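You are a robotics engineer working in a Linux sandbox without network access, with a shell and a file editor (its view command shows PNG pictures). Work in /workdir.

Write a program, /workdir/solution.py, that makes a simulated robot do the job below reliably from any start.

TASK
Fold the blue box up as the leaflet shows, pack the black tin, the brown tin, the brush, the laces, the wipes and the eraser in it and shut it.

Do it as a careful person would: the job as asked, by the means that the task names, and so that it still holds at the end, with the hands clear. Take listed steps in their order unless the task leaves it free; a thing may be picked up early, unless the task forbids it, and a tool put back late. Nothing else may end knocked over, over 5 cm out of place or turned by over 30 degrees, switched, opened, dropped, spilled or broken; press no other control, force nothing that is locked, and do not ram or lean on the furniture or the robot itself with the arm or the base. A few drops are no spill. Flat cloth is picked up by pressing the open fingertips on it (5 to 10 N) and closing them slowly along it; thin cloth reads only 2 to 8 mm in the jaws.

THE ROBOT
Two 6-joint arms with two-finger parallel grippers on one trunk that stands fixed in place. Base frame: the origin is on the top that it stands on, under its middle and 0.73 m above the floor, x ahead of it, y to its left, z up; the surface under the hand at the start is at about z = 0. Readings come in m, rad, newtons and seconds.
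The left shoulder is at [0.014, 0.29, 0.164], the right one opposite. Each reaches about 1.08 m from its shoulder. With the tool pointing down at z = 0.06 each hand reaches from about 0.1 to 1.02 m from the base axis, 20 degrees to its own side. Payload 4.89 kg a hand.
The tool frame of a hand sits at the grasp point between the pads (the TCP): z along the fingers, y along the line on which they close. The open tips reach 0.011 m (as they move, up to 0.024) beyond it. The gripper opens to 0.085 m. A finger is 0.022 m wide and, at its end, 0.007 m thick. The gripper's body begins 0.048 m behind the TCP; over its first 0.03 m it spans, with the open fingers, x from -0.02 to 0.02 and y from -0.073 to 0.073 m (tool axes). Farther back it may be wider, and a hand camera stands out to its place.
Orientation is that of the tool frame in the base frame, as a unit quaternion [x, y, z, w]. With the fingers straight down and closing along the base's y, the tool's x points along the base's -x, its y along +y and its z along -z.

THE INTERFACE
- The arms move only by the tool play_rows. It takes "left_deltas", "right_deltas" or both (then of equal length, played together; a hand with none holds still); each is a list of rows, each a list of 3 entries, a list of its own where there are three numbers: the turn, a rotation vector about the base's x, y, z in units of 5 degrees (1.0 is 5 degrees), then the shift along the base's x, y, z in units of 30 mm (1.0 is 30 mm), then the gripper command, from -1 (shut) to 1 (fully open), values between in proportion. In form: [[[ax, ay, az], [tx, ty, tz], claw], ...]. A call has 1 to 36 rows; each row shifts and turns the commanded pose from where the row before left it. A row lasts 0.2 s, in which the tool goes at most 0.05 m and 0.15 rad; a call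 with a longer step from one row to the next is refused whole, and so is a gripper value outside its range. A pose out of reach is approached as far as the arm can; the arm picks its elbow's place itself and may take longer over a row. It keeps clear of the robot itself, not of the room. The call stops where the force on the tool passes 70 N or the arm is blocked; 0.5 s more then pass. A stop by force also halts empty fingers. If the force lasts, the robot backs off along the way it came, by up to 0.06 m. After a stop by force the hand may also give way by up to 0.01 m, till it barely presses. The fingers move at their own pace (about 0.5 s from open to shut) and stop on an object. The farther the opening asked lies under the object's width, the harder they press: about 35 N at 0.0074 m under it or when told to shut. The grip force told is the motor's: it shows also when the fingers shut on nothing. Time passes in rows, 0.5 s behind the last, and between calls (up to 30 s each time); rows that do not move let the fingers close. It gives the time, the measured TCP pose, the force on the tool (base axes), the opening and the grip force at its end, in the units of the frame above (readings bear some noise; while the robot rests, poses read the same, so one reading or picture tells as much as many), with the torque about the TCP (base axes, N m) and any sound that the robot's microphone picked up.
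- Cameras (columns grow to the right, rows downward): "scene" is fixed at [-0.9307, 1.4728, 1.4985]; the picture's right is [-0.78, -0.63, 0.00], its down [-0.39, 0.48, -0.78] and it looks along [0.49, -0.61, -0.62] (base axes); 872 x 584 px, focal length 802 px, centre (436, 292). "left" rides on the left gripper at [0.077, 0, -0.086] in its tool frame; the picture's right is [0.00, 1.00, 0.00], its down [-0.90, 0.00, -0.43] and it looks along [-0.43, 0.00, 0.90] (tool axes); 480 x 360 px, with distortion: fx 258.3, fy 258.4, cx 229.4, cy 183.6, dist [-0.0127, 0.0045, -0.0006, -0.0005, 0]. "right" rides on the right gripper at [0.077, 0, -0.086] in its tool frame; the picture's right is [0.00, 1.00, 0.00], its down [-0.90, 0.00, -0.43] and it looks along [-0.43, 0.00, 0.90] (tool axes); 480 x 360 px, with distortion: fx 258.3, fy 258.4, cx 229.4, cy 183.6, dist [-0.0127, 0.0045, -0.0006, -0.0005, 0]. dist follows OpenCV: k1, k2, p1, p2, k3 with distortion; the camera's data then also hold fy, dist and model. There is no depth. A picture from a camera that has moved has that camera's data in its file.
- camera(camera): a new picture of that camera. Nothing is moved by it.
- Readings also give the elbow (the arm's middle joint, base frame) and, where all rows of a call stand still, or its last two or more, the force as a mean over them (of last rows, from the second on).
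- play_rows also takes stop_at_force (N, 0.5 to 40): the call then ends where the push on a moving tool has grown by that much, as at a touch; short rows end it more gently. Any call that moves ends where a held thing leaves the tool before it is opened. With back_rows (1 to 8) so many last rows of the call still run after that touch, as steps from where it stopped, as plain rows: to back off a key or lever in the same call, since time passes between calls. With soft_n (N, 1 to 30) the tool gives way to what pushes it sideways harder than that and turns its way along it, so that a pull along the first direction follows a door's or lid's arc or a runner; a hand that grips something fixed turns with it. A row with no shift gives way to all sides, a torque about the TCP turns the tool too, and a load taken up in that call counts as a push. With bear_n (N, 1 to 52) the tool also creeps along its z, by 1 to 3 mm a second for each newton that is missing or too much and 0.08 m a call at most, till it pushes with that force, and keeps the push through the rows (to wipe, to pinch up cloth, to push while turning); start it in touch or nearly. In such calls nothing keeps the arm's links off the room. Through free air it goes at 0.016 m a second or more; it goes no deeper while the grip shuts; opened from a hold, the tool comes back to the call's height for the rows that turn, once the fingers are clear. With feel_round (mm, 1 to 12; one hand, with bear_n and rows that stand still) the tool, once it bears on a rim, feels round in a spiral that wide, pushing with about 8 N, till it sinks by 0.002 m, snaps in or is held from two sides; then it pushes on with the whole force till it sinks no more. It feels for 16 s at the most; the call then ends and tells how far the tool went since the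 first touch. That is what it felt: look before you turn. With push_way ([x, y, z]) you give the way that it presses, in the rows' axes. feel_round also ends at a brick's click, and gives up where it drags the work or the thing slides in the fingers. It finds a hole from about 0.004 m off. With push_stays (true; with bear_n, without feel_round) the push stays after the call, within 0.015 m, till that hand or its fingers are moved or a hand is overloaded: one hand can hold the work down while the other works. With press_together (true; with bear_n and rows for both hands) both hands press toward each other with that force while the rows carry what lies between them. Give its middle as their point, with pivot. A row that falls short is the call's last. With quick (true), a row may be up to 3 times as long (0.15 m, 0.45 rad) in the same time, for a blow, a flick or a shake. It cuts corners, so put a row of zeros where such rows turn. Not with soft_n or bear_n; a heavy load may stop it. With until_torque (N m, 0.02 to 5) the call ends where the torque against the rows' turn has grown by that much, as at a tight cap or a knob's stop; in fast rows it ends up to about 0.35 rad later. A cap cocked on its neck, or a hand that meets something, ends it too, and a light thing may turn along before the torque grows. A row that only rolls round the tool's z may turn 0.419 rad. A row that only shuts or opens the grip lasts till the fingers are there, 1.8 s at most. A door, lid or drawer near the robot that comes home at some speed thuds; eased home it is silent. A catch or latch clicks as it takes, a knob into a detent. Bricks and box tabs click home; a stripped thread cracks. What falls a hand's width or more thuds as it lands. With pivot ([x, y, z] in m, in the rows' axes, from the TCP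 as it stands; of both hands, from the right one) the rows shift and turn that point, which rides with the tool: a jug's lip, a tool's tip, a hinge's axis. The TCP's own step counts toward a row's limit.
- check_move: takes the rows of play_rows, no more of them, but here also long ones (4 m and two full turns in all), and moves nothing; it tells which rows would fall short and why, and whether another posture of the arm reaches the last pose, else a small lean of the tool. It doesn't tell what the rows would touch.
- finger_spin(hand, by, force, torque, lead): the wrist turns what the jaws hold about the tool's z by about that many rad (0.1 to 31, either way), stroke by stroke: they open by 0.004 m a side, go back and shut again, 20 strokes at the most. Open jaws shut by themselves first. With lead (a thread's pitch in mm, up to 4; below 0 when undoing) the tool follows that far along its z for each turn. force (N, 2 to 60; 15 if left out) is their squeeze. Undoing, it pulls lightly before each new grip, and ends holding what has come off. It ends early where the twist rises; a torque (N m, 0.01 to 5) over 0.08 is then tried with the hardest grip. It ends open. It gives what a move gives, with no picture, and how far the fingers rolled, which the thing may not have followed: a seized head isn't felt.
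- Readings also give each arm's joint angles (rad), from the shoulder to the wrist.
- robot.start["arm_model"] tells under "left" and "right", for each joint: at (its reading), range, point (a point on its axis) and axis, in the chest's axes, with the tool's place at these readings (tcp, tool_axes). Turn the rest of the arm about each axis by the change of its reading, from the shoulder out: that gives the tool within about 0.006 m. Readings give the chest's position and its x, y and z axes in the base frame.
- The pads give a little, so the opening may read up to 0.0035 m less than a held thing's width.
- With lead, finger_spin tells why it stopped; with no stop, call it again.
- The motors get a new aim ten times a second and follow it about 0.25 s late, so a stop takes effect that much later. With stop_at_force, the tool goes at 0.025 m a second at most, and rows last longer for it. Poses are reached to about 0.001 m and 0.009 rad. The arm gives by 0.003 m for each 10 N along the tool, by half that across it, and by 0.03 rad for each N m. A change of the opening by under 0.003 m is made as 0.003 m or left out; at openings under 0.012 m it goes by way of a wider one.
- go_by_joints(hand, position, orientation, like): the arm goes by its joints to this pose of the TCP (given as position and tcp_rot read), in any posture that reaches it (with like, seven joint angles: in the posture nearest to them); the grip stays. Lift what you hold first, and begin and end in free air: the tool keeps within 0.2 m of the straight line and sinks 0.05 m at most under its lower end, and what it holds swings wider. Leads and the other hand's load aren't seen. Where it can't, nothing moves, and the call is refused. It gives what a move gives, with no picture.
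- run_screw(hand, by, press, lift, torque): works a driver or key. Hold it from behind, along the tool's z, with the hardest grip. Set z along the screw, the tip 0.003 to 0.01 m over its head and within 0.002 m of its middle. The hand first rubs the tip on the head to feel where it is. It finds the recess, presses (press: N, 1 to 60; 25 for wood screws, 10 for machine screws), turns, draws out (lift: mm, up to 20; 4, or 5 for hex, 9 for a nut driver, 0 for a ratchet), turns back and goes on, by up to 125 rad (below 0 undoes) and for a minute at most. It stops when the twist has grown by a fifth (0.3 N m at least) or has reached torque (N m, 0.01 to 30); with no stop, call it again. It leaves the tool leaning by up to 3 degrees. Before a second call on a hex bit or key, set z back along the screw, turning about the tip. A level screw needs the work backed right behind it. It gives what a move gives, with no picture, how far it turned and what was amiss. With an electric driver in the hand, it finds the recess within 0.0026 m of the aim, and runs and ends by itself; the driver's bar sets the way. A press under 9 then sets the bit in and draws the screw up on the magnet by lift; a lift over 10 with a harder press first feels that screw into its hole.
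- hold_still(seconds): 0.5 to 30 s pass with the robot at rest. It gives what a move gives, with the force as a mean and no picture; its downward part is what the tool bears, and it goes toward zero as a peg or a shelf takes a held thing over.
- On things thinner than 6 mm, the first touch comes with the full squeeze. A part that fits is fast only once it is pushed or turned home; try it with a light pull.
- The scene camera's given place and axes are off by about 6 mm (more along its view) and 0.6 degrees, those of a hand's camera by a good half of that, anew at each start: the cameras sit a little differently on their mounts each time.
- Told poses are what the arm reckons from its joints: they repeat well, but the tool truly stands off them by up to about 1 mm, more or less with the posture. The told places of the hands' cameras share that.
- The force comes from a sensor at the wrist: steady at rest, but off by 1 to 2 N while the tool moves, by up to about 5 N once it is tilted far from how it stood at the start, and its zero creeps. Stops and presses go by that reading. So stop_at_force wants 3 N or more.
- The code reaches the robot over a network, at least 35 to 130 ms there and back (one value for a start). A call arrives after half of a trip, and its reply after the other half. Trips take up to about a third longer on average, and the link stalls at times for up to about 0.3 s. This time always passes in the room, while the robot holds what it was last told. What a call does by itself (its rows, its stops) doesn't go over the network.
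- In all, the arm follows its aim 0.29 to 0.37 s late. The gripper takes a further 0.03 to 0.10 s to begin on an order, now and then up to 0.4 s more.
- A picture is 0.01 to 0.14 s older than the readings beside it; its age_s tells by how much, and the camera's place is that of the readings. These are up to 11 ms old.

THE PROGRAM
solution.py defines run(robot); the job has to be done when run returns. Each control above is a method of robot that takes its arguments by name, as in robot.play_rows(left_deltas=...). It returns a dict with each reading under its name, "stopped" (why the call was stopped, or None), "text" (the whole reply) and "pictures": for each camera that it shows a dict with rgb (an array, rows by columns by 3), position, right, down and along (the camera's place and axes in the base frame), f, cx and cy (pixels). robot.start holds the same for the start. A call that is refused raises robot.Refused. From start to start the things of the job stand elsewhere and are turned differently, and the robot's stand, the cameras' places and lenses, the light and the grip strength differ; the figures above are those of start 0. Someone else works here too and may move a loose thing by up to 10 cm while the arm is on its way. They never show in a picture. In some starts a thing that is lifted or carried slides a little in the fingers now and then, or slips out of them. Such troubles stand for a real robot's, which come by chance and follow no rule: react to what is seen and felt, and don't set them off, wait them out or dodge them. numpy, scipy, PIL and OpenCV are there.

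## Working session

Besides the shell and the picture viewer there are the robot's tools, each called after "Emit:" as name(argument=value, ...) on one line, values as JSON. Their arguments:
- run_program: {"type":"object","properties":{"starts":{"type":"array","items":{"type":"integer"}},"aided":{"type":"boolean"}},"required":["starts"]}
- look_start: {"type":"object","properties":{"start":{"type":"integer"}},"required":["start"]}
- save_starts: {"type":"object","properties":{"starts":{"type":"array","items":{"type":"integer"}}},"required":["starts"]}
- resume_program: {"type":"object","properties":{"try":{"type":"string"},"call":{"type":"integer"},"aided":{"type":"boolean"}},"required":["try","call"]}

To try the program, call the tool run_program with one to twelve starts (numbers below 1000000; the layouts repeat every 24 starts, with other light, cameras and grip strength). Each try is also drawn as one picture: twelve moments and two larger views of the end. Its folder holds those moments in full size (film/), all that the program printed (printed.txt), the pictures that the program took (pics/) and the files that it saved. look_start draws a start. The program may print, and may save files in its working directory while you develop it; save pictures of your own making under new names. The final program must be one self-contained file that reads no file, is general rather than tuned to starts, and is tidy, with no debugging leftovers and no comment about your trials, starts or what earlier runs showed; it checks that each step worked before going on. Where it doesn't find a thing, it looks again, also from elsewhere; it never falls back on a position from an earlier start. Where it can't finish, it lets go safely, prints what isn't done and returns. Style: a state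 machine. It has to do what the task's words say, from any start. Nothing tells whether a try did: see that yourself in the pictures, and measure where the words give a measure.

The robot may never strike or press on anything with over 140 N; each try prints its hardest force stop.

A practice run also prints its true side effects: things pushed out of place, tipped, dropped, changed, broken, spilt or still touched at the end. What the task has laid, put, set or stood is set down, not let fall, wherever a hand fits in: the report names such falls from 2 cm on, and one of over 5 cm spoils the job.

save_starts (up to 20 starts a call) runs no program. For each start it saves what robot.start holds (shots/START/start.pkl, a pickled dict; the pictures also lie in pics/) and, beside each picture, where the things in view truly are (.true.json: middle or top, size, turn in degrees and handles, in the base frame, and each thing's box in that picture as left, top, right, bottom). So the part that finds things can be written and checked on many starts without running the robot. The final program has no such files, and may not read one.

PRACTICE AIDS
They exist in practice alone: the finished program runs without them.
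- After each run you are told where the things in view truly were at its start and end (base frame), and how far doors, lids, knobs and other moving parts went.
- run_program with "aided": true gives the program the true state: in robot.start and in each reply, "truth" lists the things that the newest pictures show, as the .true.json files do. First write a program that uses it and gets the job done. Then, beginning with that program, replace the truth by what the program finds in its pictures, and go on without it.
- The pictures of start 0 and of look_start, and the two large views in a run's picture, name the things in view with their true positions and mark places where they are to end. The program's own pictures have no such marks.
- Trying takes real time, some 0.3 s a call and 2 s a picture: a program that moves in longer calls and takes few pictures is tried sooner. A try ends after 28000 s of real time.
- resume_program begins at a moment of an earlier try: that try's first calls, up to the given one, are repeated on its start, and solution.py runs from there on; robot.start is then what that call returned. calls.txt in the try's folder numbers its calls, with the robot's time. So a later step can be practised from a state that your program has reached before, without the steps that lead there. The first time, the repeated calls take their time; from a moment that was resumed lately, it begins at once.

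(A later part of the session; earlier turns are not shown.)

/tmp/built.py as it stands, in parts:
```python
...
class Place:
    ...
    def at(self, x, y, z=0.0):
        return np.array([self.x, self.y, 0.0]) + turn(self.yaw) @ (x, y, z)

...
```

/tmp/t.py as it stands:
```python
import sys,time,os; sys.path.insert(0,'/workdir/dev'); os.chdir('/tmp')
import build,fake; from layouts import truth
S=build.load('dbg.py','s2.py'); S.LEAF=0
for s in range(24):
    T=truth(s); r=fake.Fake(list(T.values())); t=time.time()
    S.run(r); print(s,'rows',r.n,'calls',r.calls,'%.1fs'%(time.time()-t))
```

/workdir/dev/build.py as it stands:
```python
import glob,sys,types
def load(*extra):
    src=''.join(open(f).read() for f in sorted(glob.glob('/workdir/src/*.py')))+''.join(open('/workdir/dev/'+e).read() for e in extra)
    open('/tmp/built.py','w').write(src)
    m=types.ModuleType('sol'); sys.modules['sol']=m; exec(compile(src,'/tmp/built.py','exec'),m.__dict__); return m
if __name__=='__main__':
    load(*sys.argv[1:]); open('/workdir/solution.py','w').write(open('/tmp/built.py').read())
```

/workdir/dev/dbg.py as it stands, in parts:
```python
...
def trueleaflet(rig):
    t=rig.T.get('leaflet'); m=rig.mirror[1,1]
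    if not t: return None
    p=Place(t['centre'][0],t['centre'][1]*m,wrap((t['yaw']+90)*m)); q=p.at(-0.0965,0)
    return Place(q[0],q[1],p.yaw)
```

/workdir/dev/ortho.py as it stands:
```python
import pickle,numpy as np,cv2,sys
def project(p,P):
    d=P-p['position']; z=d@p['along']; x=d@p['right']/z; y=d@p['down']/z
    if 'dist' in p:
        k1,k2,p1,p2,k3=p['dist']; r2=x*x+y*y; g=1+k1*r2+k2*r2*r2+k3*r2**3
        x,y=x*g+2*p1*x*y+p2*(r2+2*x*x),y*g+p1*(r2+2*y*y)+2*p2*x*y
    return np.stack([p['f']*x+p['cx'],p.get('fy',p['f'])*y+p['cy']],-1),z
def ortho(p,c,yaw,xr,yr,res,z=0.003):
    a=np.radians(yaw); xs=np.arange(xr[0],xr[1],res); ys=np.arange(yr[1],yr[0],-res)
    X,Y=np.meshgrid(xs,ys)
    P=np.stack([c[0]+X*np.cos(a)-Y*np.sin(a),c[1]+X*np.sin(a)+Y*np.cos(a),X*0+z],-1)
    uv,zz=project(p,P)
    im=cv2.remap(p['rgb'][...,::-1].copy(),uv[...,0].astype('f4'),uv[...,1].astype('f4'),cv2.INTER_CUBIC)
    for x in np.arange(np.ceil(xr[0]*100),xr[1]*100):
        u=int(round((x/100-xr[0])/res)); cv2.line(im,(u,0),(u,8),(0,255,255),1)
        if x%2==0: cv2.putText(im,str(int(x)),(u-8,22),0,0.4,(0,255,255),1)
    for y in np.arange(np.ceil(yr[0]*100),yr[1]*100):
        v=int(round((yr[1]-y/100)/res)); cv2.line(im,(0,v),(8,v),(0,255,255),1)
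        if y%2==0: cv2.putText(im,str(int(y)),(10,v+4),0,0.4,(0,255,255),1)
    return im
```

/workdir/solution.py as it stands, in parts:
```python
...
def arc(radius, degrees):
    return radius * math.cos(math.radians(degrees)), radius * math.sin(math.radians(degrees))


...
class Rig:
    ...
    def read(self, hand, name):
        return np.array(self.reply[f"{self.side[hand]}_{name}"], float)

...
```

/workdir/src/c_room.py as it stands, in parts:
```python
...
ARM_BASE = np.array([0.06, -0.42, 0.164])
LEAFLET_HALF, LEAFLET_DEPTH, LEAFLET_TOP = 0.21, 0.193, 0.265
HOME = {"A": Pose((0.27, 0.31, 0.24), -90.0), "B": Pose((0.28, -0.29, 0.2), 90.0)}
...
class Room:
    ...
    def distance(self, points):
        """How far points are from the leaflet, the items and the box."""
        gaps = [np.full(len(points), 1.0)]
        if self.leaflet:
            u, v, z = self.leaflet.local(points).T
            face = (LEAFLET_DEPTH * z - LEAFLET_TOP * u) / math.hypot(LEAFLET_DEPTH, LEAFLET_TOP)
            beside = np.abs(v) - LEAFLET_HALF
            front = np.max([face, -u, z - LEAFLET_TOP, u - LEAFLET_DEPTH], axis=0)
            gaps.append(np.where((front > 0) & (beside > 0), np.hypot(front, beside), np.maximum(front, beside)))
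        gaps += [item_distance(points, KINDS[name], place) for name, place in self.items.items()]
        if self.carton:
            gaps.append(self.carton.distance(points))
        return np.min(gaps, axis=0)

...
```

View /tmp/a.jpg

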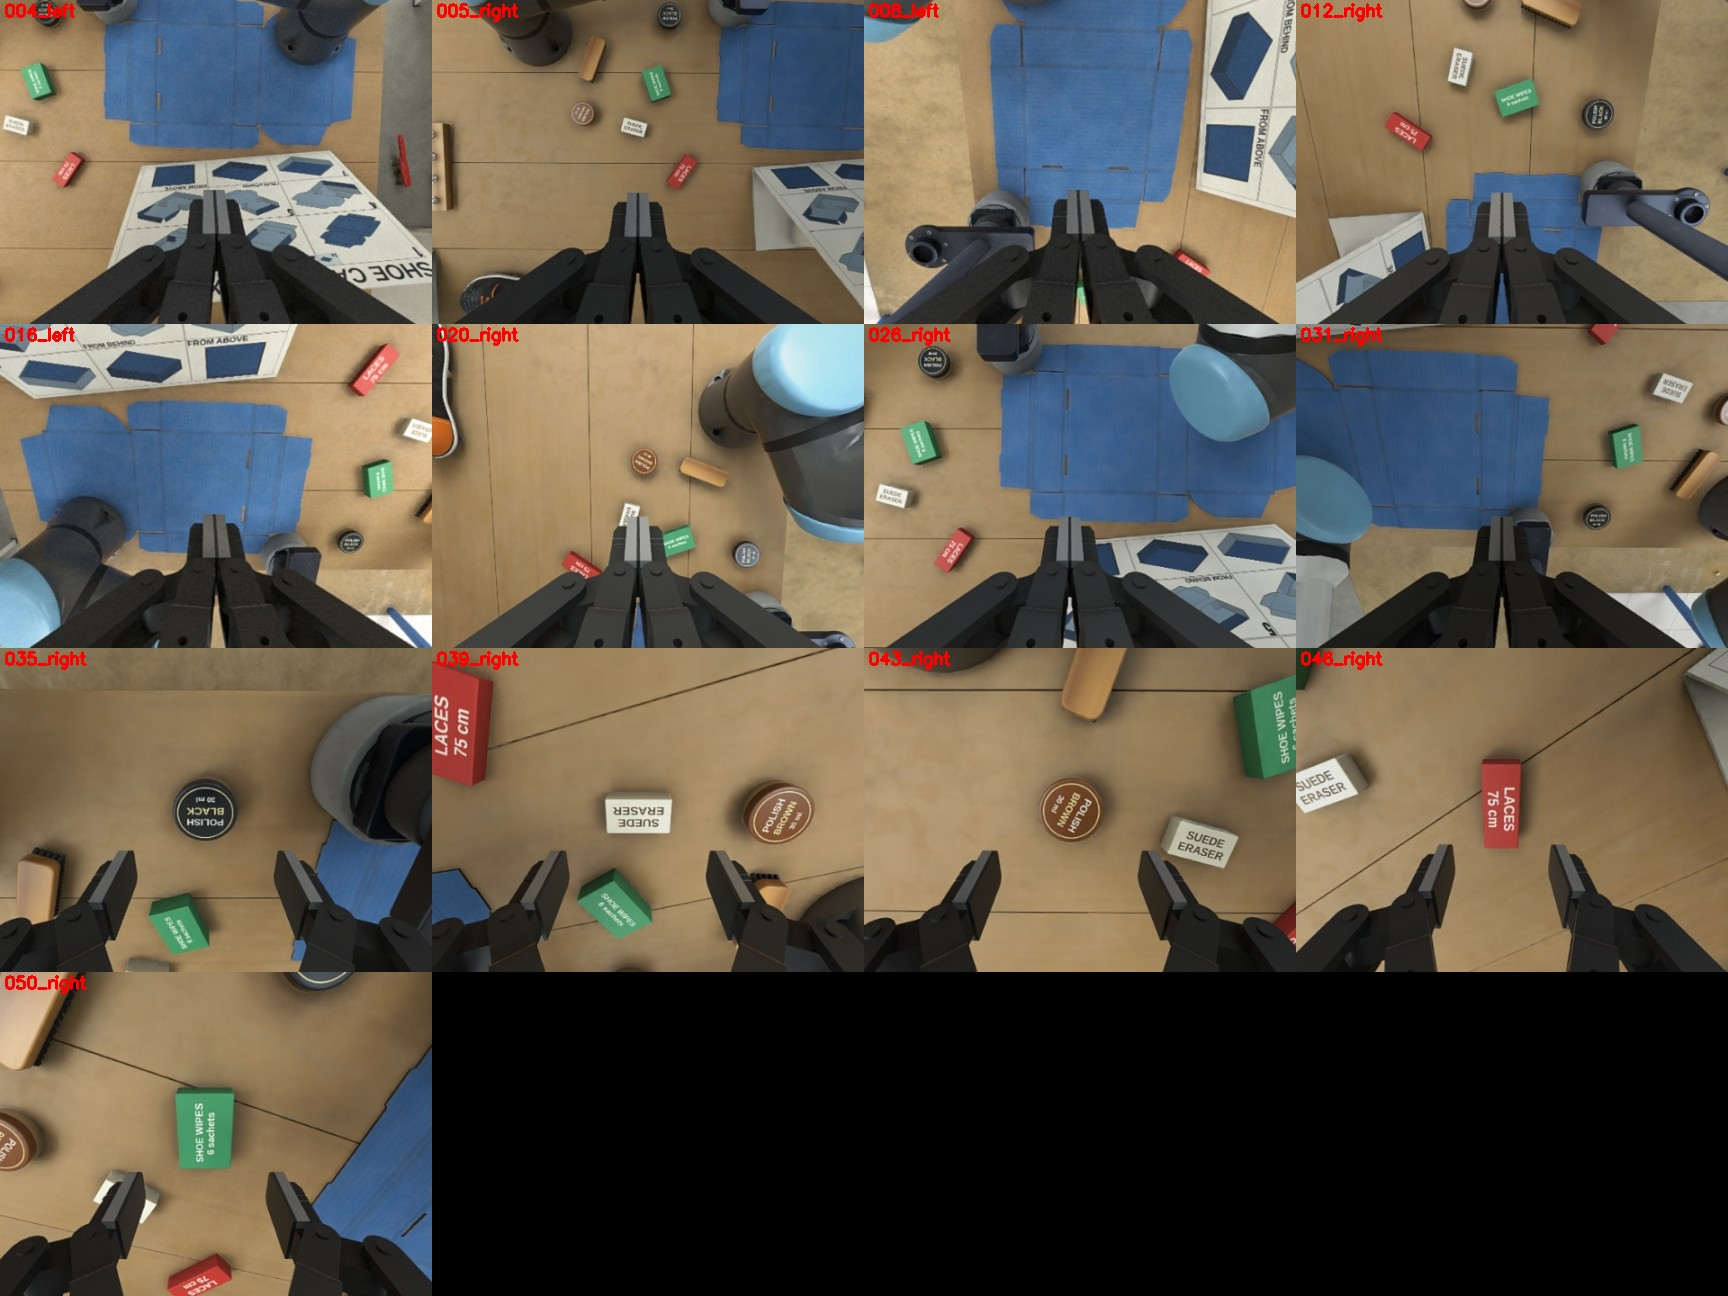

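```bash
cd /workdir && cat > /tmp/o.py <<'E'
import sys,pickle; sys.path.insert(0,'dev')
from ortho import *
import build; S=build.load('dbg.py')
out,T=pickle.load(open('runs/052_start6/survey.pkl','rb'))
class R: pass
r=R(); r.T=T; r.mirror=np.eye(3); l=S.trueleaflet(r)
ims=[]
for i in (0,1,3,4):
    p=out[i]['pic']; im=cv2.resize(p['rgb'][...,::-1],None,fx=1.5,fy=1.5)
    for d,c in ((.193,(0,0,255)),(.15,(0,255,0)),(.11,(255,0,255))):
        for v in(-.21,.21):
            uv,z=project(p,np.linspace(l.at(0,v,0),l.at(d,v,.265),30)); cv2.polylines(im,[np.int32((uv[z>.05]+.5)*1.5)],False,c,1)
    uv,z=project(p,np.array([l.at(0,-.21),l.at(0,.21),l.at(.193,.21),l.at(.193,-.21)])); cv2.polylines(im,[np.int32((uv+.5)*1.5)],True,(255,255,0),1)
    ims.append(im)
cv2.imwrite('/tmp/a.jpg',np.vstack([np.hstack(ims[:2]),np.hstack(ims[2:])]))
E
python /tmp/o.py
```

```text
(no output)
```

View /tmp/a.jpg

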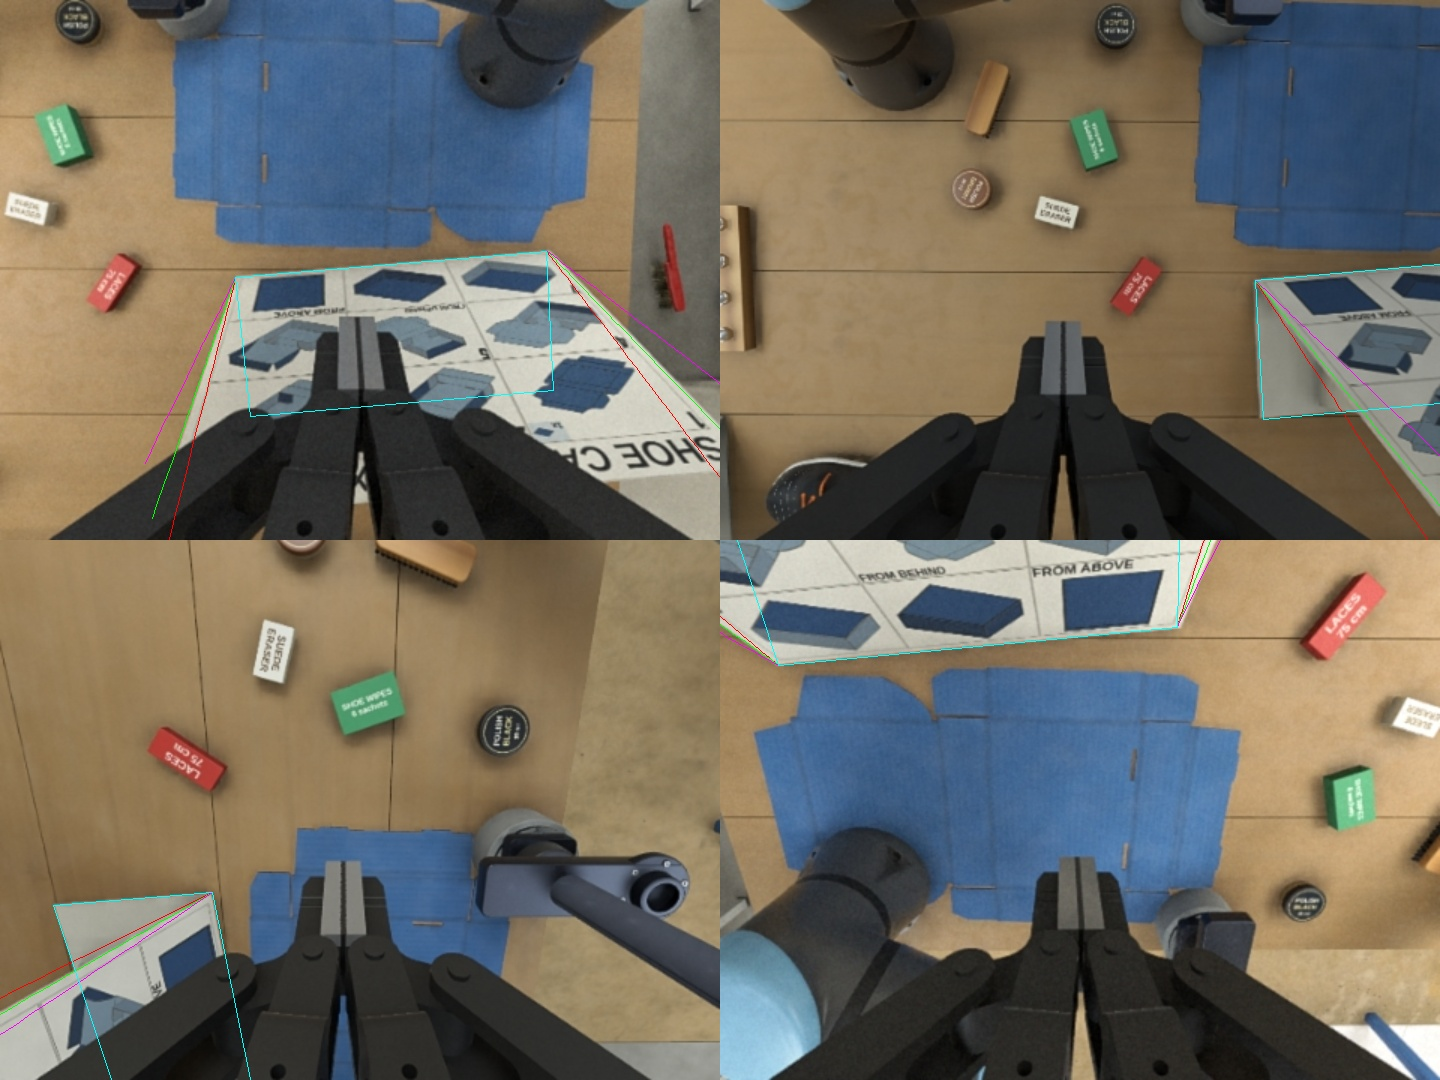

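```bash
cd /workdir && python - <<'E'
s=open('src/c_room.py').read()
s=s.replace("LEAFLET_HALF, LEAFLET_DEPTH, LEAFLET_TOP = 0.21, 0.193, 0.265","LEAFLET_HALF, LEAFLET_DEPTH, LEAFLET_TOP, LEAFLET_LEAN = 0.21, 0.193, 0.265, 30.0")
s=s.replace("face = (LEAFLET_DEPTH * z - LEAFLET_TOP * u) / math.hypot(LEAFLET_DEPTH, LEAFLET_TOP)","face = arc(1.0, LEAFLET_LEAN)[1] * z - arc(1.0, LEAFLET_LEAN)[0] * u")
open('src/c_room.py','w').write(s)
E
sed -i 's/^LEAF=1/LEAF=0/' dev/s2.py && python /tmp/t.py 2>&1 | grep -v rows | cut -c1-300; python dev/build.py dbg.py s2.py
```

```text
brush Place(x=0.126, y=np.float64(-0.299), yaw=np.float64(-20.0)) 0 56 gap -0.007911431902948858
laces Place(x=0.094, y=np.float64(-0.055), yaw=np.float64(54.0)) 0 -24 gap 0.00549083400947872
```

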